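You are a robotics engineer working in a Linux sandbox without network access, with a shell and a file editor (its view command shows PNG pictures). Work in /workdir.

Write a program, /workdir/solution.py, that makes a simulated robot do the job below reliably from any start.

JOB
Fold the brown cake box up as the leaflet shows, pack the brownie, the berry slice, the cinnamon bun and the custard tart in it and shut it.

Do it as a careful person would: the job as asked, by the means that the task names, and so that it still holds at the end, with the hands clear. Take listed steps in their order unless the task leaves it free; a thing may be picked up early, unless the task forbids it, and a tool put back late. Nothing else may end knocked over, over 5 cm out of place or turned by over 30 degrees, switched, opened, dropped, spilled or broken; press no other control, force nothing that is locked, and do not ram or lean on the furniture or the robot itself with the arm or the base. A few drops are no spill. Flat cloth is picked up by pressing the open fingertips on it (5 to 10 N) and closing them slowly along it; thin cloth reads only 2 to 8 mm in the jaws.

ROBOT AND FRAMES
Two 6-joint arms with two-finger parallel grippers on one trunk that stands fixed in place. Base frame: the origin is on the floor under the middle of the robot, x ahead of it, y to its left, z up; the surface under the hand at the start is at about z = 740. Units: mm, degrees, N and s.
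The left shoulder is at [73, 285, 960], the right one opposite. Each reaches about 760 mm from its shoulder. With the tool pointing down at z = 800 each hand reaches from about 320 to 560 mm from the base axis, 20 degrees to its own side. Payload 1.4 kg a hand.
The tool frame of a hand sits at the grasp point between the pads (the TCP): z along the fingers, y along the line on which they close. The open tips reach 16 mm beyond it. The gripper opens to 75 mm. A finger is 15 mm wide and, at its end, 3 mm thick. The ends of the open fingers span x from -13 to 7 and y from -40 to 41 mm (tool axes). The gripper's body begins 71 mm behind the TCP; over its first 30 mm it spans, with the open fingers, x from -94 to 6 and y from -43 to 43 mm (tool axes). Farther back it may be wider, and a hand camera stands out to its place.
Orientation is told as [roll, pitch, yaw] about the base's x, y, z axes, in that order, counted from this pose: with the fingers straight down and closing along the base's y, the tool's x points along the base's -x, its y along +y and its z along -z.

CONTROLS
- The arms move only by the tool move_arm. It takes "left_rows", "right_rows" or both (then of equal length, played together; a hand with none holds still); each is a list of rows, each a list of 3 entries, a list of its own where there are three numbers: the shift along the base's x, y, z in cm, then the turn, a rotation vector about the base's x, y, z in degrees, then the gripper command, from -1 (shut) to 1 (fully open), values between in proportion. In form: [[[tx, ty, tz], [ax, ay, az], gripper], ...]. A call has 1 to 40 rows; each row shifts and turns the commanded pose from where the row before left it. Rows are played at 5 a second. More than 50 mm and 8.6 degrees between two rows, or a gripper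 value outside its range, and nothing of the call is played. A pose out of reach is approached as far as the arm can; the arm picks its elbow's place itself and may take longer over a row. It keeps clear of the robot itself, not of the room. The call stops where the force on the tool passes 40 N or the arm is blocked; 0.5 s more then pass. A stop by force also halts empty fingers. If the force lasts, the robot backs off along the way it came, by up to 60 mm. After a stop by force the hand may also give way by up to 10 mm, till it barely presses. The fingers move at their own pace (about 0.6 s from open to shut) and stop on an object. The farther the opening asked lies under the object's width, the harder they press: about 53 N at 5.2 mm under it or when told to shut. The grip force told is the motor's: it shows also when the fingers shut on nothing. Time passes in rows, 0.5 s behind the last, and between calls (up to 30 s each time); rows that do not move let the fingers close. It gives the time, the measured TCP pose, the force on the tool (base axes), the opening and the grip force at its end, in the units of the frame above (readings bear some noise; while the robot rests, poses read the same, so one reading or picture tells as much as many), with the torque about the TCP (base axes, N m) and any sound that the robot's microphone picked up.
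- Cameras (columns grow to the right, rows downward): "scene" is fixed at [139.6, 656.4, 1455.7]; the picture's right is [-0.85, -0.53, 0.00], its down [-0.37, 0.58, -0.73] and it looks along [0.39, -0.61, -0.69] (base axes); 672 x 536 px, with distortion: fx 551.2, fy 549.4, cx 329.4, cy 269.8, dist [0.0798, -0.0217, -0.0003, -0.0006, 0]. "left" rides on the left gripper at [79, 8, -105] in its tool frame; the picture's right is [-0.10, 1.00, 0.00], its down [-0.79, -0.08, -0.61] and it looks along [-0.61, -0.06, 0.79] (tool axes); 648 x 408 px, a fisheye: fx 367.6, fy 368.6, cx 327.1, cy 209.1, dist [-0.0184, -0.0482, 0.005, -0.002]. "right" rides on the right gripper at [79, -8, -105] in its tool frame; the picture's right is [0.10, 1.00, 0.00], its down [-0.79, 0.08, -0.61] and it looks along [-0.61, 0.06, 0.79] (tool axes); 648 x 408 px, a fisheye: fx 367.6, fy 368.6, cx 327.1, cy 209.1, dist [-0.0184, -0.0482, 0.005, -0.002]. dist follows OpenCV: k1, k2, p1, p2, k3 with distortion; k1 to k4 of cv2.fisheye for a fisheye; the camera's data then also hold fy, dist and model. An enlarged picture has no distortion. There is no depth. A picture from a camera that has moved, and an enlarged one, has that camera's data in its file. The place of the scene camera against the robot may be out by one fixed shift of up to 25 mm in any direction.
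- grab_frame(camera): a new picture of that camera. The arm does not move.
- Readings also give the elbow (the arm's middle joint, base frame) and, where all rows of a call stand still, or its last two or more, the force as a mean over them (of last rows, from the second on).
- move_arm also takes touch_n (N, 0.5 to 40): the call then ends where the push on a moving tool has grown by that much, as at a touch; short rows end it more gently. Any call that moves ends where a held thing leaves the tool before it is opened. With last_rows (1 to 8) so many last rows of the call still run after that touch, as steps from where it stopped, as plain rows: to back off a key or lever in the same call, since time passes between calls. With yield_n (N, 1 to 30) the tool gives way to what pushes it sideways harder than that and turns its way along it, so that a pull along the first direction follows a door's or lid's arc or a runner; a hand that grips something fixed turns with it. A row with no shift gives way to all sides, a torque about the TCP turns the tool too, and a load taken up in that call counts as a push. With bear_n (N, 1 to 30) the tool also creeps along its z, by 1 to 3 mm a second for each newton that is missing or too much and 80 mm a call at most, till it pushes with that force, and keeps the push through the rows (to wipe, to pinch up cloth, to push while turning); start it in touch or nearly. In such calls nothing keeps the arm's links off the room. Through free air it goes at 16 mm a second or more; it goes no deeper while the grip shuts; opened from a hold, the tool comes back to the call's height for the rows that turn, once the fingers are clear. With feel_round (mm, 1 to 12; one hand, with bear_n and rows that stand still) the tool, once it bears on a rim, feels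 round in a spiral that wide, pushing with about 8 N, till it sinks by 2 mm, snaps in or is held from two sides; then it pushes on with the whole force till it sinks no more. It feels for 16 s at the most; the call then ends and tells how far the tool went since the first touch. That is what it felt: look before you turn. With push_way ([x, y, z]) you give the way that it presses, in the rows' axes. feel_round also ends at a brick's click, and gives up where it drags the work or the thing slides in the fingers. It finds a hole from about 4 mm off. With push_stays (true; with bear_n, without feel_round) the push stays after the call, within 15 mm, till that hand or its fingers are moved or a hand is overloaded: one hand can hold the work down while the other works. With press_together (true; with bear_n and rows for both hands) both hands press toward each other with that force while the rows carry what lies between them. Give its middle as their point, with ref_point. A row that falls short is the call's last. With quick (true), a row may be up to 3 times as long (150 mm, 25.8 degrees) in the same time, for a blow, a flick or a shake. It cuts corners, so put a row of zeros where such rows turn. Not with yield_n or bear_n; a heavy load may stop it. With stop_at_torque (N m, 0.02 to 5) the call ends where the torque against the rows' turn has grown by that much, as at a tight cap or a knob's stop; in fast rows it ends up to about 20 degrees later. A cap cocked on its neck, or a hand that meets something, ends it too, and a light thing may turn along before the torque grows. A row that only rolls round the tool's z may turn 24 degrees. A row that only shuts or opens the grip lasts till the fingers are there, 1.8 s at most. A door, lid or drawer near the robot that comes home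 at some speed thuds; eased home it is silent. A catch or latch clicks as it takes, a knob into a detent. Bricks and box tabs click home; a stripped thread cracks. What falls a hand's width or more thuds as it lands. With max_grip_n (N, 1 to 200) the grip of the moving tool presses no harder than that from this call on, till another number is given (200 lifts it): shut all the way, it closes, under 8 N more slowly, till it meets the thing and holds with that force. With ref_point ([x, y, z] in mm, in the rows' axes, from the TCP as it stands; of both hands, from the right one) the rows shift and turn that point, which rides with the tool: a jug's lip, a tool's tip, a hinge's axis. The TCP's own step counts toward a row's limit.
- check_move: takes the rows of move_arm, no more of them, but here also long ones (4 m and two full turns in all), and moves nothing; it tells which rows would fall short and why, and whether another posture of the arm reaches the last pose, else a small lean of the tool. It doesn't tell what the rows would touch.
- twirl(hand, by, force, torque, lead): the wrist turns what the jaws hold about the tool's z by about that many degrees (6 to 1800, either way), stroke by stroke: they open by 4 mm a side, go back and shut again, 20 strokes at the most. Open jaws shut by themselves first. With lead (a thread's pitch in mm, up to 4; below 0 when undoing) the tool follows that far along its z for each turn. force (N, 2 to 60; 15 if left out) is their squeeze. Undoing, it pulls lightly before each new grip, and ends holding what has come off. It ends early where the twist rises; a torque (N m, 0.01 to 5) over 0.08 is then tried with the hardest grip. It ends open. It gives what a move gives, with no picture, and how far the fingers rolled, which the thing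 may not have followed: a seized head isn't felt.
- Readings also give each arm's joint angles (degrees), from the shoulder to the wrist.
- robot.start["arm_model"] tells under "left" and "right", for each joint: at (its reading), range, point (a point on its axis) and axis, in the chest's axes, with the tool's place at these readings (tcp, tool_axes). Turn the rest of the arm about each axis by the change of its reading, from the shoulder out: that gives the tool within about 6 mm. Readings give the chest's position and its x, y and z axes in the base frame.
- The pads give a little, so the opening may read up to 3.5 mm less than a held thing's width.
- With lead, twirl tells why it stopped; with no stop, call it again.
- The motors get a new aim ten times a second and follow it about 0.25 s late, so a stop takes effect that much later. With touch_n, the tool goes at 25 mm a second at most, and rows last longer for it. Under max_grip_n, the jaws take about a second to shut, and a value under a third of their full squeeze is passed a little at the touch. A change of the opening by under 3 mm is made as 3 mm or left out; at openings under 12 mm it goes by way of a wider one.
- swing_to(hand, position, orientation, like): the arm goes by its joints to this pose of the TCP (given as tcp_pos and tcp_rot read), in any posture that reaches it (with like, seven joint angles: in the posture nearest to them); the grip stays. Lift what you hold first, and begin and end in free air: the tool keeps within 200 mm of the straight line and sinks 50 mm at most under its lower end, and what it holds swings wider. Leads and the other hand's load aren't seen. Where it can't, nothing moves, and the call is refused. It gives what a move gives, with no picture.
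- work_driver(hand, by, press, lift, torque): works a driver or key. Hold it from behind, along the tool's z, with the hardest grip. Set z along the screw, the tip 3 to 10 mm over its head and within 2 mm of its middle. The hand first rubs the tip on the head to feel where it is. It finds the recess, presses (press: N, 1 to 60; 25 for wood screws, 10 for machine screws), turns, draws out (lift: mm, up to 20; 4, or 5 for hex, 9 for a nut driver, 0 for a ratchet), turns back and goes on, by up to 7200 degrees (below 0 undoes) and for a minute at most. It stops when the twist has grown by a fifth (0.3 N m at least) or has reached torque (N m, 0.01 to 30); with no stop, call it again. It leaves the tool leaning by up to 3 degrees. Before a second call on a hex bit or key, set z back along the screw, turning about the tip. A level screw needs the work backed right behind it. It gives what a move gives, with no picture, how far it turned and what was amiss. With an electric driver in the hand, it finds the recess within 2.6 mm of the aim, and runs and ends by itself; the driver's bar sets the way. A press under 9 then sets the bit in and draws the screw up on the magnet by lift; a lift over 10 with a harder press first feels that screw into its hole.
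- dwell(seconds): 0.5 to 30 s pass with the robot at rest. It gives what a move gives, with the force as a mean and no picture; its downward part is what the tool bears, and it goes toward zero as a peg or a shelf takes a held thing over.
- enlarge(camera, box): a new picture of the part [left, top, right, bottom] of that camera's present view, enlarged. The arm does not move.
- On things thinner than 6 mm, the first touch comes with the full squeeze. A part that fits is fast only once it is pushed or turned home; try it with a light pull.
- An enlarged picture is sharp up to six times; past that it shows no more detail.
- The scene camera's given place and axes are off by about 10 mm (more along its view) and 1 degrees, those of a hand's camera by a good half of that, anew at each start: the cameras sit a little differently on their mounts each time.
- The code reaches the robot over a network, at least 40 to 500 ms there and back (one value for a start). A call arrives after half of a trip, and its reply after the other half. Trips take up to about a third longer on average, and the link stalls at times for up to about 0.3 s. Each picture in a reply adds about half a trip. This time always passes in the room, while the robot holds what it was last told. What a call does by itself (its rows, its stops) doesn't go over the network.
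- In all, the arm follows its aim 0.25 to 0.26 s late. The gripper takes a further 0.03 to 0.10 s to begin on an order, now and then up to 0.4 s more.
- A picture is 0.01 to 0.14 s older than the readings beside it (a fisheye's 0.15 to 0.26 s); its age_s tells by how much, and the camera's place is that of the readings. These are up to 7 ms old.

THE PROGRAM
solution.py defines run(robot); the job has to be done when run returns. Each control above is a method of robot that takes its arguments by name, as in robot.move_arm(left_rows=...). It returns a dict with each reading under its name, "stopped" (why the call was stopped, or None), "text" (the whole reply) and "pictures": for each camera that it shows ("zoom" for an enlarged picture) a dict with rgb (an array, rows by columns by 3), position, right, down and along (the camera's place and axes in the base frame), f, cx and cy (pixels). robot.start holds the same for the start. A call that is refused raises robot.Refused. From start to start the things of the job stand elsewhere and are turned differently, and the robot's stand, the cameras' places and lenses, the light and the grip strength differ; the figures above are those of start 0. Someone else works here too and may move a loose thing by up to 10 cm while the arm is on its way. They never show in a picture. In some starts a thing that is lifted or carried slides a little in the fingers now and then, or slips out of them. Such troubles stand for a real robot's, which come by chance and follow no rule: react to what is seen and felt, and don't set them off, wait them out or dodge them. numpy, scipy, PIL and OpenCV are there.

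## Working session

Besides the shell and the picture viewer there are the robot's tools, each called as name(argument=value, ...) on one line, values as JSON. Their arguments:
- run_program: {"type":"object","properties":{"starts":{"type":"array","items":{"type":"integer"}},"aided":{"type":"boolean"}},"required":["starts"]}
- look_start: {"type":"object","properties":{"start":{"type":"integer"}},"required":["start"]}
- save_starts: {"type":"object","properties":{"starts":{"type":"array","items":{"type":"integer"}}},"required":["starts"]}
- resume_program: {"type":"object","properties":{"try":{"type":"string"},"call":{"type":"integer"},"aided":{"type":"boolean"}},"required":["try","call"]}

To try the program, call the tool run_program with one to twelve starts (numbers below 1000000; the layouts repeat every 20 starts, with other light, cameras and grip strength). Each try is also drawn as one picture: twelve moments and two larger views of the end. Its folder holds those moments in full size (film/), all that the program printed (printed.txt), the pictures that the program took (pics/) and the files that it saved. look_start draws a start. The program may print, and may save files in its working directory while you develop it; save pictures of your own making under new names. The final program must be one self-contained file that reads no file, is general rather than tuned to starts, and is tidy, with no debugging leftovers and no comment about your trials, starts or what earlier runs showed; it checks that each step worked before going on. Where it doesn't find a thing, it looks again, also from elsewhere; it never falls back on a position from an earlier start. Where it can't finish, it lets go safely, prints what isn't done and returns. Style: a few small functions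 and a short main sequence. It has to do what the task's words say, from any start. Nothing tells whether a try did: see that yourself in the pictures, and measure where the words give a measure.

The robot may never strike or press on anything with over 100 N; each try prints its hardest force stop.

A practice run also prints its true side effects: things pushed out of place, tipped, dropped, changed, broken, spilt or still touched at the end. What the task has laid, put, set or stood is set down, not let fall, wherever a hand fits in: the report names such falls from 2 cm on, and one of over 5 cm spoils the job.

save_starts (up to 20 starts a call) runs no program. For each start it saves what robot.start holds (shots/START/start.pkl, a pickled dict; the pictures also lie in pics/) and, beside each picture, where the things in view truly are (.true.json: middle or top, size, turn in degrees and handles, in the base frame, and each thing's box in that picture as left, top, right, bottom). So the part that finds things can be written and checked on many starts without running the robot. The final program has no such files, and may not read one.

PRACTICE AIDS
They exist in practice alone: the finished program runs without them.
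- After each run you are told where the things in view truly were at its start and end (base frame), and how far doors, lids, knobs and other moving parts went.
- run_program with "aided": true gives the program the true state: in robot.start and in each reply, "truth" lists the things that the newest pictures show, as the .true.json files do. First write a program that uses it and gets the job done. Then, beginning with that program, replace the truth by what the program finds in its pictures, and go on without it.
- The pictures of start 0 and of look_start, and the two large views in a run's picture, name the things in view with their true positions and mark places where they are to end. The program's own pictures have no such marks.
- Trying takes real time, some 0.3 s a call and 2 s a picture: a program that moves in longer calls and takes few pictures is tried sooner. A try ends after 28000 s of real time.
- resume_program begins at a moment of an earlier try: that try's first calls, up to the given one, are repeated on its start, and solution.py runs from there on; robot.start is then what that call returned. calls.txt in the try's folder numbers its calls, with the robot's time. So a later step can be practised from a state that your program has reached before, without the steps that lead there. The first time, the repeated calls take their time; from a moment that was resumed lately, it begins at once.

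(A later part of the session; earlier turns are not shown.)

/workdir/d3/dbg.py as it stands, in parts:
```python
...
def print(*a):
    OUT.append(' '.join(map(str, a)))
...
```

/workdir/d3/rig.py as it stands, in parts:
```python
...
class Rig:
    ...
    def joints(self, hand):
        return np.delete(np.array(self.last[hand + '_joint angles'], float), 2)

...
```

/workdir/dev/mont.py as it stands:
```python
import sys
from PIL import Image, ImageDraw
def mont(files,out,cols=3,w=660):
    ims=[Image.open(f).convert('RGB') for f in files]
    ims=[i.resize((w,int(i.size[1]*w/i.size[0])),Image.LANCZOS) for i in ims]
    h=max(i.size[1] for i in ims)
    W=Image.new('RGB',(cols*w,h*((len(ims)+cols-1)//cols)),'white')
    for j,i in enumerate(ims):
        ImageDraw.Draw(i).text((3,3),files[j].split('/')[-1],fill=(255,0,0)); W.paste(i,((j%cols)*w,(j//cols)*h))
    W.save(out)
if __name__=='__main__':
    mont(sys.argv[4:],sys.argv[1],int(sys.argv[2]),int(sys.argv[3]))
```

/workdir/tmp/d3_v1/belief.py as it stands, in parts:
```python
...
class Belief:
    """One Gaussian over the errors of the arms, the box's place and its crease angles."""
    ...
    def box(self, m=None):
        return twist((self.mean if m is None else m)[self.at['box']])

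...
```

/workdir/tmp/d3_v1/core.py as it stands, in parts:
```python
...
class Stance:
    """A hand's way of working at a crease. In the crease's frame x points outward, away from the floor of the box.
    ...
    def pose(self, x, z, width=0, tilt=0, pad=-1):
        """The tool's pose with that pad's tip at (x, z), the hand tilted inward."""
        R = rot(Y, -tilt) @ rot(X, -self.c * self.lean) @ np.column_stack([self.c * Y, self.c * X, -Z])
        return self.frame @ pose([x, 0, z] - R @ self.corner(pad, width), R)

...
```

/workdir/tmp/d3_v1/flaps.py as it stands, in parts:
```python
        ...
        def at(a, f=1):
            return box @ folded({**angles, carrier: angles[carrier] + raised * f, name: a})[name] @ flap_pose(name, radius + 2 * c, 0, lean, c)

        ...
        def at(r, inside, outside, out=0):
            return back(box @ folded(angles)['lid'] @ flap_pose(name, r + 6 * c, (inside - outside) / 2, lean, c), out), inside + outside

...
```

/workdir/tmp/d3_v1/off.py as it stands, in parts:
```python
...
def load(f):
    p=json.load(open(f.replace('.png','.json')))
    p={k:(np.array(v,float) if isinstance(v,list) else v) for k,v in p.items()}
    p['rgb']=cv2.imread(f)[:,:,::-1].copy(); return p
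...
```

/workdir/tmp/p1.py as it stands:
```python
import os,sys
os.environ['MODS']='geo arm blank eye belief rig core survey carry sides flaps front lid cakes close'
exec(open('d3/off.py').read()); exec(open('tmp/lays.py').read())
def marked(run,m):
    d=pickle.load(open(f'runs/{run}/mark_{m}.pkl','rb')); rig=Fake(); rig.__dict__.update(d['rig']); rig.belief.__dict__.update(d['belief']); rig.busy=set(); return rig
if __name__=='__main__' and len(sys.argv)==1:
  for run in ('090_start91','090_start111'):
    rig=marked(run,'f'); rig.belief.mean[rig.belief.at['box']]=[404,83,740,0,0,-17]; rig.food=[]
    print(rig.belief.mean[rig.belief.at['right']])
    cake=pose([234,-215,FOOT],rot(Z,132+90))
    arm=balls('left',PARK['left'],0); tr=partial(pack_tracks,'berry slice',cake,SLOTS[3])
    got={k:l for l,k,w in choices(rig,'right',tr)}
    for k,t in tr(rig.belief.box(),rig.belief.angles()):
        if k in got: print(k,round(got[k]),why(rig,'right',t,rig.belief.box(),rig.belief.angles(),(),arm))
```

```bash
cd /workdir && cat > tmp/q.py <<'E'
import pickle,sys,numpy as np
L=pickle.load(open('runs/102_start336/log.pkl','rb'))
n=0
for i,e in enumerate(L):
    r=e['r']
    if 1070<r['clock']<1100 or 1535<r['clock']<1560:
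        t=[l for l in r['text'].split('\n') if not l.startswith(('left_','right_','chest','clock'))]
        print(i,r['clock'],np.round(r['right_tcp_pos']),r['right_width'],r['right_gripper_force'],str(t)[:330])
E
python3 tmp/q.py | cut -c1-400 | head -70
```

```text
506 1071.1 [ 354. -313.  944.] 75.1 0.0 ["right joints allow a turn about the tool's z of: [50.0, -190.0]"]
507 1071.1 [ 354. -313.  944.] 75.1 0.0 ['taken']
508 1071.1 [ 354. -313.  944.] 75.1 0.0 ['taken']
509 1076.2 [ 352. -244.  848.] 75.1 0.1 ["right joints allow a turn about the tool's z of: [120.0, -120.0]"]
510 1078.1 [ 379. -240.  805.] 75.1 0.1 ["right joints allow a turn about the tool's z of: [120.0, -120.0]"]
511 1078.1 [ 379. -240.  805.] 75.1 0.1 ["right joints allow a turn about the tool's z of: [120.0, -120.0]"]
512 1079.3 [ 382. -240.  803.] 75.1 0.1 ["right joints allow a turn about the tool's z of: [120.0, -120.0]"]
513 1080.9 [ 383. -239.  771.] 75.1 0.1 ["right joints allow a turn about the tool's z of: [120.0, -120.0]"]
514 1081.7 [ 382. -240.  768.] 75.1 0.0 ["right joints allow a turn about the tool's z of: [120.0, -120.0]"]
515 1086.5 [ 383. -240.  769.] 51.1 2.9 ["right joints allow a turn about the tool's z of: [120.0, -120.0]"]
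516 1088.5 [ 382. -240.  824.] 51.1 3.7 ["right joints allow a turn about the tool's z of: [120.0, -120.0]"]
517 1089.3 [ 385. -220.  826.] 51.1 3.1 ["right joints allow a turn about the tool's z of: [120.0, -120.0]", 'stopped in row 2 (right hand): the held thing left the tool; the commanded pose is now the measured one']
518 1090.4 [ 389. -167.  825.] 51.1 3.1 ["right joints allow a turn about the tool's z of: [120.0, -120.0]", 'stopped in row 3 (right hand): the held thing left the tool; the commanded pose is now the measured one']
519 1091.4 [ 393. -137.  826.] 51.1 3.2 ["right joints allow a turn about the tool's z of: [120.0, -120.0]", 'stopped in row 3 (right hand): the held thing left the tool; the commanded pose is now the measured one']
520 1092.4 [399. -96. 826.] 51.1 2.7 ["right joints allow a turn about the tool's z of: [120.0, -120.0]", 'stopped in row 3 (right hand): the held thing left the tool; the commanded pose is now the measured one']
521 1093.4 [404. -58. 827.] 51.1 4.0 ["right joints allow a turn about the tool's z of: [130.0, -110.0]", 'stopped in row 2 (right hand): the held thing left the tool; the commanded pose is now the measured one']
522 1094.5 [406. -32. 826.] 51.1 3.3 ["right joints allow a turn about the tool's z of: [130.0, -110.0]", 'stopped in row 3 (right hand): the held thing left the tool; the commanded pose is now the measured one']
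523 1095.4 [409. -12. 828.] 51.1 2.6 ["right joints allow a turn about the tool's z of: [130.0, -110.0]", 'stopped in row 2 (right hand): the held thing left the tool; the commanded pose is now the measured one']
524 1096.5 [412.  20. 828.] 51.1 3.1 ["right joints allow a turn about the tool's z of: [130.0, -110.0]", 'stopped in row 2 (right hand): the held thing left the tool; the commanded pose is now the measured one']
525 1097.9 [422.  94. 830.] 51.1 3.2 ["right joints allow a turn about the tool's z of: [140.0, -100.0]"]
526 1098.8 [421.  94. 827.] 51.1 3.2 ["right joints allow a turn about the tool's z of: [140.0, -100.0]", 'stopped in row 1 (right hand): the held thing left the tool; the commanded pose is now the measured one']
527 1099.7 [421.  94. 827.] 51.1 3.7 ["right joints allow a turn about the tool's z of: [140.0, -100.0]", 'stopped in row 1 (right hand): the held thing left the tool; the commanded pose is now the measured one']
1022 1535.3 [421.  94. 828.] 51.1 3.1 ["right joints allow a turn about the tool's z of: [140.0, -100.0]", 'stopped in row 1 (right hand): the held thing left the tool; the commanded pose is now the measured one']
1023 1536.2 [421.  94. 828.] 51.1 2.8 ["right joints allow a turn about the tool's z of: [140.0, -100.0]", 'stopped in row 1 (right hand): the held thing left the tool; the commanded pose is now the measured one']
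1024 1537.1 [421.  94. 828.] 51.1 3.7 ["right joints allow a turn about the tool's z of: [140.0, -100.0]", 'stopped in row 1 (right hand): the held thing left the tool; the commanded pose is now the measured one']
1025 1537.9 [421.  94. 828.] 51.1 3.4 ["right joints allow a turn about the tool's z of: [140.0, -100.0]", 'stopped in row 1 (right hand): the held thing left the tool; the commanded pose is now the measured one']
1026 1538.8 [421.  94. 828.] 51.1 3.4 ["right joints allow a turn about the tool's z of: [140.0, -100.0]", 'stopped in row 1 (right hand): the held thing left the tool; the commanded pose is now the measured one']
1027 1539.7 [421.  94. 828.] 51.1 2.9 ["right joints allow a turn about the tool's z of: [140.0, -100.0]", 'stopped in row 1 (right hand): the held thing left the tool; the commanded pose is now the measured one']
1028 1540.5 [421.  94. 828.] 51.1 2.9 ["right joints allow a turn about the tool's z of: [140.0, -100.0]", 'stopped in row 1 (right hand): the held thing left the tool; the commanded pose is now the measured one']
1029 1541.4 [421.  94. 828.] 51.1 3.4 ["right joints allow a turn about the tool's z of: [140.0, -100.0]", 'stopped in row 1 (right hand): the held thing left the tool; the commanded pose is now the measured one']
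1030 1542.3 [421.  94. 828.] 51.1 3.0 ["right joints allow a turn about the tool's z of: [140.0, -100.0]", 'stopped in row 1 (right hand): the held thing left the tool; the commanded pose is now the measured one']
1031 1543.2 [421.  94. 828.] 51.1 3.0 ["right joints allow a turn about the tool's z of: [140.0, -100.0]", 'stopped in row 1 (right hand): the held thing left the tool; the commanded pose is now the measured one']
1032 1544.1 [421.  94. 828.] 51.1 3.0 ["right joints allow a turn about the tool's z of: [140.0, -100.0]", 'stopped in row 1 (right hand): the held thing left the tool; the commanded pose is now the measured one']
1033 1544.9 [421.  94. 828.] 51.1 3.3 ["right joints allow a turn about the tool's z of: [140.0, -100.0]", 'stopped in row 1 (right hand): the held thing left the tool; the commanded pose is now the measured one']
1034 1545.8 [421.  94. 828.] 51.1 2.9 ["right joints allow a turn about the tool's z of: [140.0, -100.0]", 'stopped in row 1 (right hand): the held thing left the tool; the commanded pose is now the measured one']
1035 1546.7 [421.  94. 828.] 51.1 3.0 ["right joints allow a turn about the tool's z of: [140.0, -100.0]", 'stopped in row 1 (right hand): the held thing left the tool; the commanded pose is now the measured one']
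1036 1547.5 [421.  94. 828.] 51.1 3.2 ["right joints allow a turn about the tool's z of: [140.0, -100.0]", 'stopped in row 1 (right hand): the held thing left the tool; the commanded pose is now the measured one']
1037 1548.5 [421.  94. 828.] 51.1 3.4 ["right joints allow a turn about the tool's z of: [140.0, -100.0]", 'stopped in row 1 (right hand): the held thing left the tool; the commanded pose is now the measured one']
1038 1549.3 [421.  94. 828.] 51.1 3.0 ["right joints allow a turn about the tool's z of: [140.0, -100.0]", 'stopped in row 1 (right hand): the held thing left the tool; the commanded pose is now the measured one']
1039 1550.2 [421.  94. 828.] 51.1 3.0 ["right joints allow a turn about the tool's z of: [140.0, -100.0]", 'stopped in row 1 (right hand): the held thing left the tool; the commanded pose is now the measured one']
1040 1551.1 [421.  94. 828.] 51.1 3.1 ["right joints allow a turn about the tool's z of: [140.0, -100.0]", 'stopped in row 1 (right hand): the held thing left the tool; the commanded pose is now the measured one']
1041 1551.9 [421.  94. 828.] 51.1 3.2 ["right joints allow a turn about the tool's z of: [140.0, -100.0]", 'stopped in row 1 (right hand): the held thing left the tool; the commanded pose is now the measured one']
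1042 1552.8 [421.  94. 828.] 51.1 2.7 ["right joints allow a turn about the tool's z of: [140.0, -100.0]", 'stopped in row 1 (right hand): the held thing left the tool; the commanded pose is now the measured one']
1043 1553.7 [421.  94. 828.] 51.1 2.9 ["right joints allow a turn about the tool's z of: [140.0, -100.0]", 'stopped in row 1 (right hand): the held thing left the tool; the commanded pose is now the measured one']
1044 1554.6 [421.  94. 828.] 51.1 3.2 ["right joints allow a turn about the tool's z of: [140.0, -100.0]", 'stopped in row 1 (right hand): the held thing left the tool; the commanded pose is now the measured one']
1045 1555.5 [421.  94. 828.] 51.1 3.3 ["right joints allow a turn about the tool's z of: [140.0, -100.0]", 'stopped in row 1 (right hand): the held thing left the tool; the commanded pose is now the measured one']
1046 1556.4 [421.  94. 828.] 51.1 3.7 ["right joints allow a turn about the tool's z of: [140.0, -100.0]", 'stopped in row 1 (right hand): the held thing left the tool; the commanded pose is now the measured one']
1047 1557.9 [420.  93. 827.] 51.1 3.4 ["right joints allow a turn about the tool's z of: [140.0, -100.0]", 'stopped in row 1 (right hand): the held thing left the tool; the commanded pose is now the measured one']
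1048 1558.7 [421.  93. 826.] 51.1 3.0 ["right joints allow a turn about the tool's z of: [140.0, -100.0]"]
1049 1559.6 [422.  94. 828.] 51.1 2.9 ["right joints allow a turn about the tool's z of: [140.0, -100.0]"]
```

```bash
cd /workdir && cat > tmp/q.py <<'E'
import pickle,sys,glob,numpy as np
for f in sorted(glob.glob('runs/09[0-3]_*/log.pkl')+glob.glob('runs/09[67]_*/log.pkl')+glob.glob('runs/102_*/log.pkl')):
    L=pickle.load(open(f,'rb'))
    ev=[(e['r']['clock'],e['r']['right_width'],e['r']['left_width']) for e in L if 'left the tool' in e['r']['text'] and 'cmd' in e and e['cmd']]
    print(f.split('/')[1], len(ev), 'cake', sum(30<w<60 for _,w,_ in ev), sorted({round(w,1) for _,w,_ in ev}))
E
python3 tmp/q.py; ls runs | sed 's/_.*//' | uniq | tail -8; ls runs | grep -E '^(099|10[01])'; cat runs/101_*/printed.txt | head -60
```

```text
090_start100 1 cake 1 [31.1]
090_start110 2 cake 0 [12.2, 22.1]
090_start111 4 cake 1 [8.7, 12.5, 15.2, 31.2]
090_start115 2 cake 0 [27.3, 75.0]
090_start116 4 cake 0 [12.3, 14.7, 18.7, 22.2]
090_start66 2 cake 0 [20.0, 23.7]
090_start75 3 cake 0 [8.9, 15.1, 20.4]
090_start76 1 cake 0 [15.6]
090_start78 1 cake 0 [11.7]
090_start91 4 cake 0 [8.6, 12.2, 15.1, 18.7]
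091_start120 2 cake 1 [8.7, 31.2]
091_start121 2 cake 0 [16.4, 23.0]
091_start122 2 cake 0 [19.8, 29.7]
091_start123 4 cake 0 [8.6, 12.4, 22.9, 75.1]
091_start124 2 cake 1 [23.0, 30.9]
091_start125 3 cake 1 [16.0, 30.9]
091_start128 2 cake 0 [15.7, 23.8]
091_start129 3 cake 1 [16.2, 31.0, 74.9]
091_start131 2 cake 1 [20.2, 30.8]
091_start134 2 cake 1 [19.5, 30.7]
091_start137 3 cake 1 [20.2, 30.8, 75.1]
091_start139 1 cake 0 [23.8]
092_start120 1 cake 1 [30.8]
092_start122 3 cake 0 [15.4, 19.8, 24.0]
092_start128 2 cake 1 [23.1, 30.8]
092_start134 4 cake 0 [22.7, 24.0, 29.8, 74.9]
092_start137 2 cake 0 [11.2, 20.3]
092_start139 1 cake 0 [23.7]
092_start146 6 cake 0 [8.7, 19.0, 24.3, 75.0]
092_start147 5 cake 1 [16.0, 30.9, 75.0]
092_start152 6 cake 0 [8.9, 15.8, 24.5, 74.9]
092_start153 3 cake 1 [8.9, 20.1, 30.7]
093_start120 3 cake 3 [43.7, 44.1, 45.6]
096_start318 0 cake 0 []
097_start111 0 cake 0 []
097_start113 0 cake 0 []
097_start117 0 cake 0 []
097_start318 1 cake 0 [75.0]
102_start329 5 cake 1 [11.6, 15.2, 19.6, 31.0, 75.0]
102_start330 5 cake 3 [16.3, 23.0, 30.7, 49.2]
102_start331 4 cake 0 [8.6, 9.0, 15.5, 23.1]
102_start332 6 cake 1 [8.8, 11.8, 20.4, 30.9, 75.0]
102_start333 4 cake 0 [8.6, 12.5, 19.9, 24.2]
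102_start334 4 cake 1 [8.9, 21.8, 24.4, 31.0]
102_start335 6 cake 1 [12.5, 14.7, 19.5, 30.7, 74.9]
102_start336 542 cake 540 [15.2, 20.0, 30.7, 51.1]
095
096
097
098
099
100
101
102
099_start329
100_start329
101_start329
1 6.5s 46.2/2.0 46.6/2.4 46.0/2.7 46.4/2.1 46.2/2.1 46.2/2.5 46.2/2.7 47.4/2.4 47.6/1.7 47.6/1.9 51.2/0.4 45.8/2.3 47.2/2.3 46.6/2.6 47.6/1.2 47.6/1.8 50.0/0.7 50.2/0.6 47.2/1.7 49.6/0.7 48.6/1.5 49.8/0.7 46.0/2.5 51.2/1.0
rows [('51.2/0.5', 1302.4), ('47.2/5.1', 1303.8), ('46.8/1.7', 1304.6), ('46.8/2.4', 1305.5), ('46.8/2.1', 1306.4)] ('74.8/0.1', 1307.9)
1.5 6.5s 45.8/2.3 45.6/2.8 46.6/2.4 46.0/2.4 47.2/2.2 47.6/1.3 45.2/3.0 47.6/2.0 47.6/2.1 46.2/2.8 47.6/1.7 47.4/1.6 47.6/1.2 45.8/2.2 46.0/2.3 47.6/1.5 45.8/2.8 45.6/2.8 45.4/2.9 46.4/2.4 47.6/1.5 47.6/2.0 47.6/1.4 46.0/2.5
2 6.8s 47.6/1.7 47.6/1.8 47.6/2.0 47.6/1.7 47.6/1.6 47.6/1.7 45.2/3.4 47.6/1.9 47.0/2.1 47.6/1.7 47.6/2.5 47.6/1.9 47.6/1.7 47.2/2.6 47.6/2.3 45.6/3.2 47.6/2.4 47.6/2.1 47.2/2.6 47.6/1.8 47.6/1.9 47.6/1.5 47.2/2.2 47.6/1.4
3 6.9s 43.6/4.8 43.0/5.4 43.2/4.8 43.4/4.5 43.2/4.9 40.8/5.3 44.4/2.3 44.6/2.3 44.2/2.6 44.8/2.5 44.4/2.7 44.8/1.4 44.4/2.3 44.6/2.4 44.2/2.2 44.8/2.1 44.2/2.1 44.6/2.1 42.8/3.7 44.2/2.2 44.8/2.5 44.4/2.4 44.6/2.3 44.2/2.6
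```

```bash
cd /workdir && cat d3/survey.py; cat d3/belief.py
```

```text
# ---------------------------------------------------------------- the table

CELL = 3.0
GRID = np.stack(np.meshgrid(np.arange(100, 860, CELL), np.arange(-520, 640, CELL), [TABLE + 4], indexing='ij'), -1)[:, :, 0]


def top_view(views, grid):
    """The colours at a grid of points, each from the nearest camera that shows it, as shares of the table's colour; else NaN."""
    colours, nearest = np.full(grid.shape, np.nan), np.full(grid.shape[:2], np.inf)
    for pic, camera in views:
        P = apply(inv(camera), grid)
        far, uv = np.linalg.norm(P, axis=2), project(pic, P)
        seen = (sample(np.pad(pic['clear'], 1).astype(np.float32), uv + 1) > 0.99) & (P[..., 2] > 0.6 * far)
        rgb = sample(pic['colour'], uv) + 5
        plain = rgb[seen & (np.ptp(rgb, axis=2) < 0.2 * rgb.mean(2)) & (far < 1.3 * far[seen].min(initial=999) + 20)]
        if len(plain) > 200:
            use = seen & (far < nearest)
            colours[use], nearest[use] = rgb[use] / np.median(plain[plain[:, 1] >= np.percentile(plain[:, 1], 35)], axis=0), far[use]
    return colours


def frame_round(points):
    """The frame and the half sizes of the smallest rectangle round points on the table."""
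    middle, size, turn = cv2.minAreaRect(points[:, :2].astype(np.float32))
    return pose([*middle, TABLE], rot(Z, turn)), np.array(size) / 2


def leaflet_in(P):
    """The leaflet as a solid: it leans back from the straight edge that it shows to the robot."""
    ways = [rot(Z, a) @ X for a in range(-50, 51)]
    way = max(ways, key=lambda way: np.sum(P @ way < np.percentile(P @ way, 1) + 15))
    frame = pose(TABLE * Z + (np.percentile(P @ way, 1) - 5) * way, np.column_stack([way, np.cross(Z, way), Z]))
    x, y, _ = apply(inv(frame), P).T
    return block([0, y[x < 30].min() - 15, -50], [150, y[x < 30].max() + 15, 290], frame @ pose(R=rot(Y, 15)))


def table_edge_in(light, bare, start):
    """The x, toward the robot from start, where the brightness first changes all along y."""
    change = cv2.dilate(np.nan_to_num(np.abs(light[2:] - light[:-2])), np.ones((5, 1), np.uint8))
    counted, x = (bare & grown(np.isfinite(light), -2))[1:-1], GRID[1:-1, 0, 0]
    share = ((change > 0.07) & counted).sum(1) / (counted.sum(1) + 40)
    return x[(x < start) & (share > 0.5)].max(initial=GRID[0, 0, 0]) - 5


def furnish(rig, views):
    """Finds the leaflet, the slate and the table's edge in pictures of the table."""
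    colours, box = top_view(views, GRID), rig.belief.box()
    light, warmth = np.log(colours.mean(2)), np.log(colours[..., 0] / colours[..., 2])
    local = np.dstack([apply(inv(box), GRID)[..., :2], np.ones(light.shape + (2,))])
    blank = np.any([(local @ planes.T).max(2) < 12 for planes, _, _ in SHAPES.values()], axis=0)
    vivid, dark = grown((np.ptp(colours, axis=2) > 0.3 * colours.max(2)) & ~blank, -2), (light < -0.45) & ~blank
    slates = [p for p in patches(grown(grown(dark | grown(vivid, 3), -4), 4)) if 1500 < p.sum() < 7000 and (p & dark).sum() > 0.3 * p.sum()]
    if not slates:
        raise Trouble('the slate is not found')
    slate = max(slates, key=lambda p: (p & vivid).sum())
    rig.slate, half = frame_round(GRID[slate])
    rig.food = [block([*-half, 0], [*half, 9], rig.slate), block([*(12 - half), 0], [*(half - 12), 35], rig.slate)]
    paper = grown(grown((light + 4 * warmth > 0.22) & ~blank & ~grown(slate, 5) & (GRID[..., 0] > box[0, 3]), -5), 5)
    paper = max(patches(paper), key=lambda p: (p & vivid).sum(), default=paper)
    if paper.sum() > 500:
        rig.leaflet = [leaflet_in(GRID[paper])]
    rig.table_edge = table_edge_in(light, ~blank & ~grown(slate, 3), box[0, 3] - 40)
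    return colours, slate, paper  # DEBUG


def table_views(rig):
    """Goes over the table with the hand cameras; gives each picture with its camera's pose, and whether it showed the box."""
    for hand, x, y, turn in (('left', 370, 260, -90), ('left', 370, 450, -90), ('left', 370, 80, -90), ('right', 370, -80, -75), ('right', 400, -280, 0)):
        if hand not in rig.busy:
            park(rig, OTHER[hand])
            travel(rig, hand, ik(hand, pose([x, y, TABLE + 225], rot(Z, turn) @ DOWN)), 75)
            found = rig.look(hand, shifted=0, spans=(0, 130) if rig.belief.spread('box')[0] < 50 else (250,))
            yield rig.view, found


def survey(rig):
    rig.look('left', spans=(250,))
    views, found = zip(*table_views(rig))
    if not any(found):
        raise Trouble('the box is not found')
    furnish(rig, views)
    print('edge', rig.table_edge, 'slate', untwist(rig.slate)[[0, 1, 5]], len(rig.leaflet), found, bstr(rig.belief))  # DEBUG


def view_tracks(x, y, bearing, box, angles):
    """Looks down past the fingertips at a point of the box; from higher up, the hand has to slant away from its shoulder."""
    at = apply(box, [x, y, 0])
    axis = np.cross(unit([at[0] - 60, at[1] - 300, 0]), Z)
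    for (height, slant), turn in product(((215, 0), (185, 0), (250, 0), (250, 10), (250, 16)), (0, 20, -20, 40, -40)):
        way = box[:3, :3] @ rot(Z, bearing + turn) @ X
        yield (turn, height, slant), [[(hinge(at, axis, slant) @ tool_pose(at + height * (Z - 0.49 * way), -Z, -way), 75)]]


def glance(rig, tracks, enough, shifted):
    """Looks at the box with the left hand's camera from the end of one of these tracks. False if it is not seen."""
    room, key, _ = roomiest(choices(rig, 'left', tracks), other_arm(rig, 'left'), enough)
    with suppress(Trouble):
        if room > 0:
            go_to(rig, 'left', tracks, key)
            return rig.look('left', shifted)
    return False


def inspect(rig):
    """Looks down on the box, from one side after another, till its place and its creases are known."""
    belief, seen = rig.belief, False
    on_lid = set(belief.unsure()) & set(family('back')) or belief.angles()['lid'] > 15
    aside = {(('side', 1),): 60, (('side', -1),): -35}.get(tuple(belief.unsure()), 0)  # brings a side wall's end out from behind the fingers
    for view in ((0, 130, 0), (0, 130, 50), (0, 100, -50)) if on_lid else ((aside, 0, -90), (0, 0, 0), (0, 0, 70)):
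        seen = glance(rig, partial(view_tracks, *view), 55 if on_lid else 30, 0 if seen else 10) or seen
        for crease, angle in belief.angles().items():
            belief.loosen(crease, 8 * (angle > 10 and not seen))
        if seen and not belief.unsure():
            break
    if not seen:
        belief.loosen('box', [60, 60, 0, 0, 0, 15])
        if not any(found for _, found in table_views(rig)):
            raise Trouble('the box is lost')
    compare(belief)  # DEBUG


def past(rig, crease, angle):
    """The test that a crease is known to be folded this far, but for some slack."""
    return lambda slack=0: rig.belief.angles()[crease] > angle - slack and rig.belief.spread(crease)[0] < 5 + slack


def until(rig, task, done, step, tries=5):
    """Tries a step, and looks at the box after each try, till it is done. After the last few tries a little less will do."""
    for attempt in range(tries + 1):
        if done(2 * max(0, attempt + 4 - tries)):
            return
        if attempt == tries:
            raise Trouble(f'could not {task}')
        try:
            step(attempt)
        except Trouble as trouble:
            print(f'Another try to {task}: {trouble}.')
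            let_go(rig)
        with suppress(Trouble):
            inspect(rig)


# ---------------------------------------------------------------- what is known

CREASES = [name for name in PANELS if name != 'floor' and name[0] != 'tab']
ARM_ERRORS = np.array([1, 1, 1, 2, 2, 2, 5, 5, 3])  # of the six joints and of the shoulder's place
SLACK = np.array([1.3, 1.3, 1.3, 0.3, 0.3, 0.3])
TABLE = 740.0


class Belief:
    """One Gaussian over the errors of the arms, the box's place and its crease angles."""

    def __init__(self):
        spreads = {'box': [150, 150, 4, 0.2, 0.2, 30], **{name: [0.05] for name in CREASES}}
        for hand in SIDE:
            spreads[hand], spreads[hand, 'slack'] = ARM_ERRORS, SLACK
        ends = np.cumsum([len(s) for s in spreads.values()])
        self.at = {name: np.arange(end - len(s), end) for (name, s), end in zip(spreads.items(), ends)}
        self.mean, self.cov = np.zeros(ends[-1]), np.diag(np.concatenate(list(spreads.values()))**2)
        self.mean[self.at['box'][:3]] = 380, 120, TABLE

    def box(self, m=None):
        return twist((self.mean if m is None else m)[self.at['box']])

    def angles(self, m=None):
        return {name: (self.mean if m is None else m)[self.at[name][0]] for name in CREASES}

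    def spread(self, name):
        return np.sqrt(np.diag(self.cov)[self.at[name]])

    def unsure(self):
        return [name for name in CREASES if self.spread(name)[0] > 5]

    def lid_down(self):
        """Whether the lid lies flush with the walls, where it shows no edges of its own."""
        return self.angles()['back'] > max(80, 176 - self.angles()['lid'])

    def error(self, hand, q):
        """The matrix that gives, from the mean, how far the tool truly lies from its reading at these joint angles."""
        T, points, axes = chain(hand, q)
        A = np.zeros((6, len(self.mean)))
        shift = np.vstack([np.radians(np.cross(axes, T[:3, 3] - points)), np.eye(3)])
        A[:, self.at[hand]] = np.hstack([shift @ T[:3, :3], np.vstack([axes, np.zeros((3, 3))]) @ T[:3, :3]]).T
        A[:, self.at[hand, 'slack']] = np.eye(6)
        return A

    def joints(self, hand, T):
        """About the joint readings at which the tool truly has this pose."""
        error = self.mean[self.at[hand]]
        return ik(hand, pose(-error[6:]) @ T) - error[:6]

    def loosen(self, name, spread, keep=1.0):
        i = self.at[name]
        self.mean[i] *= keep
        self.cov[i] *= keep
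        self.cov[:, i] *= keep
        self.cov[i, i] += np.square(spread)

    def expect(self, crease, angle, spread):
        self.loosen(crease, spread, keep=0)
        self.mean[self.at[crease]] = angle

    def expect_all(self, guesses):
        for crease, guess in guesses.items():
            self.expect(crease, *guess)

    def places(self, m, camera):
        T = inv(camera(m)) @ self.box(m)
        return {name: T @ place for name, place in folded(self.angles(m)).items()}

    def fit(self, pic, camera, start, reaches, skip=()):
        """Fits the box's edges to a picture; camera(mean) is its pose. Gives mean, covariance, and the edges matched and sought."""
        x, H = start - self.mean, inv(self.cov)
        for reach in reaches:
            i, goal, n, sought = find_edges(pic, self.places(self.mean + x, camera), reach, skip)

            def residuals(x):
                return ((project(pic, edge_points(self.places(self.mean + x, camera), i)[0]) - goal) * n).sum(1)

            if len(i) < 10:
                return self.mean, self.cov, i[:0], sought
            x, H = solve(residuals, x, inv(self.cov), rounds=1, soft=max(reach / 5, 0.7))
        return self.mean + x, inv(H), i[np.abs(residuals(x)) < 1.2], sought

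    def search(self, pic, camera, span):
        """The mean with the box shifted and turned to where its outline best parts brown from not brown."""
        places, view = self.places(self.mean, camera), inv(camera(self.mean))
        P, ways = edge_points(places, slice(None, None, 9))
        P = np.vstack([P + s * unit(np.cross(ways, P)) for s in (-11, 11)])
        card = np.isfinite(cast(places, unit(P))[0])
        P, weight = apply(inv(places['floor']), P), np.where(card, 1 / card.sum(), -0.7 / (~card).sum())
        tint = pic['brown'] / (pic['grey'] + 10)
        score = np.where(pic['clear'], np.where((tint > BROWN) & (tint < 0.9), 1, -1), 0).astype(np.float32)
        score = np.pad(cv2.GaussianBlur(score, (0, 0), 3), 1)
        shifts = np.stack(np.meshgrid(*[np.arange(-span, span + 1, 10.0)] * 2, [0]), -1).reshape(-1, 3)
        best = (-np.inf, None)
        for turn in range(-48, 49, 4):
            m = self.mean.copy()
            m[self.at['box'][5]] += turn
            fits = sample(score, project(pic, apply(view, apply(self.box(m), P) + shifts[:, None])) + 1) @ weight
            m[self.at['box'][:3]] += shifts[fits.argmax()]
            best = max(best, (fits.max(), m), key=lambda b: b[0])
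        return best[1]

    def scan(self, pic, camera, mean, creases, middles, reaches):
        """The mean with these creases at the angles, so far about those middles, that best explain what is brown and how it is shaded."""
        at = [self.at[crease][0] for crease in creases]
        counts = np.minimum(2 * (reaches // 5) + 3, 2 * (350**(1 / len(at)) // 2) + 1)
        tried = np.array(list(product(*[np.linspace(-r, r, int(n)) for r, n in zip(reaches, counts)]))) + middles
        means = np.tile(mean, (len(tried), 1))
        means[:, at] = tried
        options, moving = [self.places(m, camera) for m in means], owned_by(families(creases))
        uv = np.vstack([project(pic, edge_points(places, moving)[0][::3]) for places in options])
        swept = cv2.fillConvexPoly(np.zeros(pic['grey'].shape, np.uint8), cv2.convexHull(uv.astype(np.int32)), 1)
        rows, cols = np.nonzero(grown(swept, 4) & pic['clear'])
        if len(rows) < 200:
            return mean
        rows, cols = np.random.default_rng(0).permutation(np.c_[rows, cols])[:2500].T
        sight, light = rays(pic, np.c_[cols, rows]), np.log(pic['grey'][rows, cols] + 10)
        brown = pic['brown'][rows, cols] > BROWN * (pic['grey'][rows, cols] + 10)
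        costs = 2 * ((tried - self.mean[at])**2 / self.cov[at, at]).sum(1)
        for i, places in enumerate(options):
            far, face = cast(places, sight)
            card = np.isfinite(far)
            shades = [light[card & brown & (face == f)] for f in np.unique(face[card & brown])]
            costs[i] += (card != brown).sum() + sum(np.minimum(np.abs(s - np.median(s)), 0.4).sum() * 2 for s in shades)
        return means[costs.argmin()]

    def update(self, pic, camera, span):
        """Takes in a picture, in which the box may lie that far from where it is expected. False if the box is not found."""
        self.loosen('box', np.array([1, 1, 0, 0, 0, 0.2]) * span)
        unsure, start = self.unsure(), self.search(pic, camera, span) if span else self.mean
        mean, cov, matched, sought = self.fit(pic, camera, start, (40, 25, 12, 6, 3) if self.spread('box')[0] > 5 else (20, 12, 6, 3), families(unsure))
        if unsure:
            before = {crease: (self.angles()[crease], self.spread(crease)[0]) for crease in unsure}
            for wall in dict.fromkeys(map(wall_of, unsure)):
                group = [crease for crease in unsure if wall_of(crease) == wall]
                middles, spreads = np.transpose([before[crease] for crease in group])
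                mean = self.scan(pic, camera, mean, group, middles, 2 * spreads)
                for crease in group * (len(group) > 2):
                    mean = self.scan(pic, camera, mean, [crease], self.angles(mean)[crease], np.array([before[crease][1]]))
            for crease in unsure:
                self.expect(crease, self.angles(mean)[crease], 5)
            mean, cov, matched, sought = self.fit(pic, camera, mean, (12, 7, 4, 3))
        self.mean, self.cov = mean, cov
        for crease in unsure:
            edges = owned_by([member for member in family(crease) if member == crease or member not in unsure])
            if edges[matched].sum() < max(7, 0.45 * edges[sought].sum()) and not (crease == 'lid' and self.lid_down()):
                self.expect(crease, *before[crease])
        known = ~owned_by(families(self.unsure()))
        self.score = known[matched].sum(), known[sought].sum()  # DEBUG
        return known[matched].sum() > max(25, 0.5 * known[sought].sum())
```

```bash
cd /workdir && cat d3/arm.py | head -120; python3 dev/mont.py tmp/m.png 2 648 runs/102_start329/v280_right.jpg runs/102_start329/v314_left.jpg runs/102_start329/v316_left.jpg runs/102_start329/v320_left.jpg
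```

```text
# ---------------------------------------------------------------- the arms

SIDE = {'left': 1, 'right': -1}
OTHER = {'left': 'right', 'right': 'left'}
LOW, HIGH = np.array([-148, -88, 2, -88, 2, -118.0]), np.array([173, 118, 175, 88, 178, 118.0])
STIFFNESS = np.array([4000, 6000, 6000, 350, 330, 200.0])  # N mm a degree
UPPER, FORE, CRANK, WRIST = 264.0, 245.0, 60.0, 74.0
TCP = np.array([44.0, 0, 166.3])


def chain(hand, q):
    """The tool's pose, and a point and the axis of each joint."""
    s, q = SIDE[hand], np.radians(q)
    e = np.array([np.cos(q[0]), -s * np.sin(q[0]), 0])
    n, foot = np.array([-e[1], e[0], 0]), np.array([60.0, 300.0 * s, 960.0])
    upper, fore, crank, d, up = (np.sin(a) * e + np.cos(a) * Z for a in (q[1], q[1] + q[2], q[1] + q[2] - np.pi / 2, q[1:4].sum(), q[1:4].sum() - np.pi / 2))
    shoulder = foot + 20 * e
    elbow = shoulder + UPPER * upper
    wrist = elbow + FORE * fore + CRANK * crank
    centre, b = wrist + WRIST * d, s * (q[4] - np.pi / 2)
    z = np.cos(b) * d + np.sin(b) * n
    y0 = np.cos(b) * n - np.sin(b) * d
    y, x = np.cos(q[5]) * y0 - s * np.sin(q[5]) * up, -np.cos(q[5]) * up - s * np.sin(q[5]) * y0
    R = np.column_stack([x, y, z])
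    return pose(centre + R @ TCP, R), np.array([foot, shoulder, elbow, wrist, centre, centre]), np.array([-s * Z, n, n, n, s * up, -s * z])


def fk(hand, q):
    return chain(hand, q)[0]


def ik(hand, T):
    """The joint angles for a pose of the tool; NaN where it is out of reach."""
    s, R = SIDE[hand], T[:3, :3]
    w = T[:3, 3] - R @ TCP - [60, 300 * s, 960]
    turn = np.arctan2(w[1], w[0])
    e, n = np.array([np.cos(turn), np.sin(turn), 0]), np.array([-np.sin(turn), np.cos(turn), 0])
    pitch, b = np.arctan2(-R[2, 2], R[:, 2] @ e), np.arcsin(np.clip(R[:, 2] @ n, -1, 1))
    pitch += 2 * np.pi * (pitch < -2)
    d, up = np.cos(pitch) * e - np.sin(pitch) * Z, np.sin(pitch) * e + np.cos(pitch) * Z
    r, h = (w - WRIST * d) @ e - 20, w[2] - WRIST * d[2]
    far, fore = np.hypot(r, h), np.hypot(FORE, CRANK)
    if not 30 < far < UPPER + fore - 1:
        return np.full(6, np.nan)
    a1 = np.arctan2(h, r) + np.arccos((UPPER**2 + far**2 - fore**2) / (2 * UPPER * far))
    a2 = np.arctan2(h - UPPER * np.sin(a1), r - UPPER * np.cos(a1)) - np.arctan2(CRANK, FORE)
    roll = np.arctan2(R[:, 1] @ up, R[:, 1] @ (np.cos(b) * n - np.sin(b) * d))
    return np.degrees([-s * turn, np.pi / 2 - a1, a1 - a2, pitch + a2, np.pi / 2 + s * b, -s * roll])


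def torques(hand, q, force, at):
    """Joint torques (N mm) for a force at a point of the tool."""
    T, points, axes = chain(hand, q)
    return np.cross(axes, apply(T, at) - points) @ force


def hand_balls(hand, width):
    """Balls (x, y, z, radius) that cover the gripper, in the tool's frame."""
    finger = np.array([[0, 1.5, 12, 5], [-6, 2.5, 0, 9], [-8, 4, -18, 12], [-6, 9, -40, 14], [-30, 7, -38, 13], [-8, 11, -60, 16], [-38, 10, -60, 15], [-70, 8, -64, 14]])
    half = np.vstack([finger + [0, width / 2, 0, 0], [[x, 28, -88, 24] for x in (-12, -45, -78)]])
    middle = [[-44, 0, z, 33] for z in (-115, -145, -170)] + [[-88, 0, -115, 22], [79, 8 * SIDE[hand], -108, 22], [45, 0, -125, 12], [12, 0, -135, 12]]
    return np.vstack([half, half * [1, -1, 1, 1], middle])


def balls(hand, q, width, tool=None):
    """Balls that cover the gripper and the arm, in the base frame; tool is its true pose, if that is known."""
    T, (_, shoulder, elbow, wrist, centre, _), axes = chain(hand, q)
    b, up = hand_balls(hand, width), SIDE[hand] * axes[4]
    b[:, :3] = apply(T if tool is None else tool, b[:, :3])
    links = [apply(T, [-88, 0, -115]), centre + 45 * up, (centre + wrist) / 2 + 25 * up, *np.linspace(wrist, elbow, 6), *np.linspace(elbow, shoulder, 5)[1:4]]
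    return np.vstack([b, np.c_[links, [22, 36, 34, 40] + [42] * 8]])


def gap(a, b):
    return (np.linalg.norm(a[:, None, :3] - b[None, :, :3], axis=2) - a[:, None, 3] - b[None, :, 3]).min()


def block(low, high, T=np.eye(4)):
    """A block as a solid: nine bounding planes."""
    return np.vstack([np.c_[np.eye(3), np.negative(high)], np.c_[-np.eye(3), low]])[np.arange(9) % 6] @ inv(T)


BODY = [block([-100, -440, 772], [170, 440, 846]), block([0, 240, 838], [120, 360, 1000]), block([0, -360, 838], [120, -240, 1000])]
CHEST = np.array([[x, y, 825, 22] for x in range(0, 151, 25) for y in range(-425, 426, 25)])


def clearance(b, solids):
    """The least distance between balls and solids."""
    return ((np.reshape(solids, (-1, 9, 4)) @ np.c_[b[:, :3], np.ones(len(b))].T).max(1) - b[:, 3]).min(initial=999)


def in_range(q):
    return np.clip(q, LOW + 1, HIGH - 1)


def margin(q):
    """Degrees to the nearest end of a joint's range; the tool's roll may fall a little short."""
    return np.nan_to_num((np.minimum(q - LOW, HIGH - q) + [0, 0, 0, 0, 0, 2]).min(), nan=-99)
```

View /workdir/tmp/m.png

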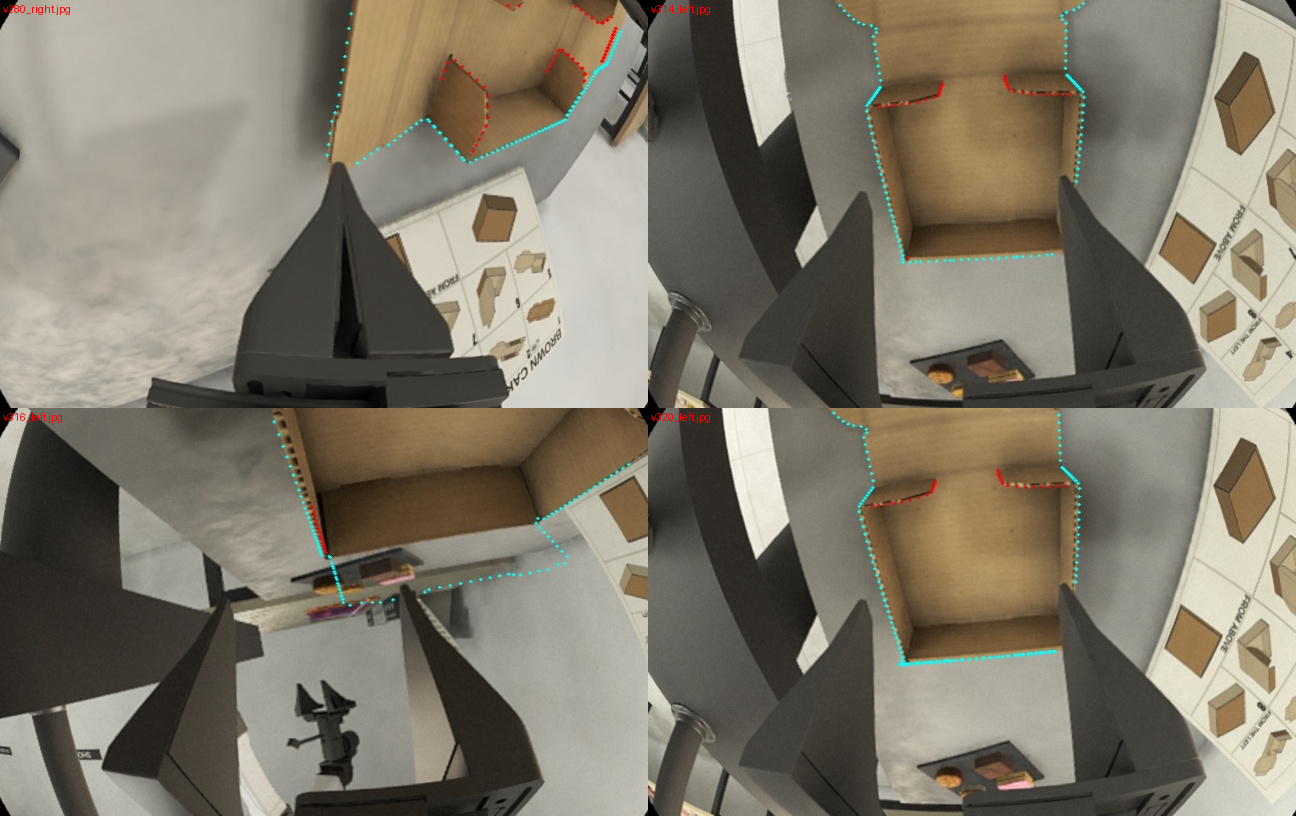

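```bash
cd /workdir && cat > tmp/q.py <<'E'
exec(open('tmp/p1.py').read().split("if __name__")[0])
import pickle
L=pickle.load(open('runs/102_start329/log.pkl','rb'))
class R: pass
for k in (269,276,278,280,314):
    e=L[k]; b=Belief(); b.mean=e['mean']; rig=R(); rig.belief=b
    s=Stance(rig,'right',b.box(),'front',15,-1,15)
    out=[]
    for T in (s.pose(-25,110,45,0), s.pose(-3,110,70,pad=0), s.pose(-3,90,70,pad=0), s.pose(-5,100), s.pose(-5,90),s.pose(-28,8,30,3)):
        out.append((T[:3,3].round(), b.joints('right',T).round()))
    print(k, b.mean[b.at['box']].round(1), b.mean[b.at['right']].round(1))
    for o in out: print('   ',*o)
for k in range(300,314):
    r=L[k]['r']; print(k,r['clock'],np.round(r['right_tcp_pos']),np.round(r['right_joint angles']),r['right_width'])
E
python3 tmp/q.py
```

```text
269 [370.3 170.  738.9  -0.   -0.    5.7] [-0.4 -0.5 -0.6 -2.2  1.   0.9  0.8 -0.5  0.1]
    [396.  83. 866.] [49. 58. 45. 69. 99. 41.]
    [396.  84. 866.] [49. 58. 44. 70. 99. 41.]
    [396.  84. 846.] [49. 58. 49. 65. 99. 41.]
    [396.  86. 856.] [49. 59. 46. 68. 99. 42.]
    [396.  86. 846.] [49. 59. 48. 66. 99. 42.]
    [395.  95. 765.] [ 51.  69.  48.  58. 102.  43.]
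276 [384.  173.2 739.5   0.    0.    6.3] [ 1.7  0.  -0.8 -4.2  1.6  3.  -5.8 -1.2 -0.4]
    [411.  87. 867.] [46. 68. 24. 82. 98. 37.]
    [411.  87. 867.] [46. 69. 23. 82. 98. 37.]
    [411.  87. 847.] [46. 66. 33. 74. 98. 37.]
    [411.  89. 857.] [46. 68. 27. 79. 98. 37.]
    [411.  89. 847.] [46. 67. 31. 75. 98. 37.]
    [410.  98. 765.] [ 47.  76.  31.  68. 101.  38.]
278 [385.1 175.8 739.2   0.    0.    6.7] [ 1.6  0.1 -0.8 -4.4  1.6  2.6 -5.9 -0.2 -0.1]
    [413.  89. 866.] [nan nan nan nan nan nan]
    [413.  90. 866.] [nan nan nan nan nan nan]
    [412.  90. 846.] [46. 68. 30. 76. 98. 37.]
    [412.  92. 856.] [nan nan nan nan nan nan]
    [412.  92. 846.] [46. 69. 27. 77. 98. 37.]
    [411. 101. 765.] [ 47.  78.  27.  71. 101.  38.]
280 [385.5 175.7 738.9   0.    0.    6.8] [ 1.5  0.1 -0.8 -4.6  1.6  2.4 -5.9  0.3  0.3]
    [413.  89. 866.] [nan nan nan nan nan nan]
    [413.  90. 866.] [nan nan nan nan nan nan]
    [413.  90. 846.] [46. 67. 30. 76. 98. 37.]
    [413.  92. 856.] [46. 71. 22. 81. 98. 37.]
    [413.  92. 846.] [46. 68. 28. 77. 98. 37.]
    [412. 101. 765.] [ 48.  78.  28.  70. 101.  38.]
314 [385.1 170.6 739.    0.    0.    5.7] [ 1.4  0.1 -0.8 -4.6  1.6  2.4 -5.9  0.3  0.3]
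    [411.  84. 866.] [46. 65. 30. 79. 98. 38.]
    [411.  84. 866.] [46. 65. 30. 79. 98. 38.]
    [411.  84. 846.] [46. 64. 37. 73. 98. 38.]
    [411.  86. 856.] [46. 65. 32. 76. 98. 38.]
    [411.  86. 846.] [46. 65. 36. 74. 98. 38.]
    [410.  95. 765.] [ 47.  74.  35.  67. 101.  39.]
300 599.3 [415.  70. 759.] [45. 66.  0. 52. 52. 95. 37.] 15.2
301 600.3 [415.  70. 759.] [45. 66.  0. 52. 52. 95. 37.] 15.2
302 601.6 [414.  69. 760.] [45. 65.  0. 54. 50. 95. 37.] 14.8
303 603.1 [415.  67. 760.] [45. 65.  0. 54. 51. 96. 37.] 11.6
304 604.1 [414.  67. 760.] [45. 65.  0. 54. 51. 96. 37.] 11.6
305 605.4 [414.  66. 761.] [45. 65.  0. 54. 51. 95. 37.] 11.6
306 606.7 [413.  65. 761.] [45. 65.  0. 54. 52. 96. 37.] 9.4
307 607.8 [411.  66. 762.] [46. 68.  0. 47. 58. 98. 37.] 8.4
308 610.1 [411.  65. 758.] [46. 68.  0. 48. 57. 98. 37.] 8.6
309 611.8 [411.  65. 759.] [46. 69.  0. 46. 58. 98. 37.] 9.0
310 614.9 [411.  65. 759.] [46. 69.  0. 46. 59. 98. 37.] 9.0
311 617.8 [401.  65. 841.] [46. 64.  0. 38. 72. 98. 38.] 36.0
312 623.8 [ 250. -561.  959.] [-53.  21.   0.  84.  75.  90.  -3.] 75.0
313 626.6 [ 250. -561.  959.] [-53.  21.   0.  84.  75.  90.  -3.] 75.0
```

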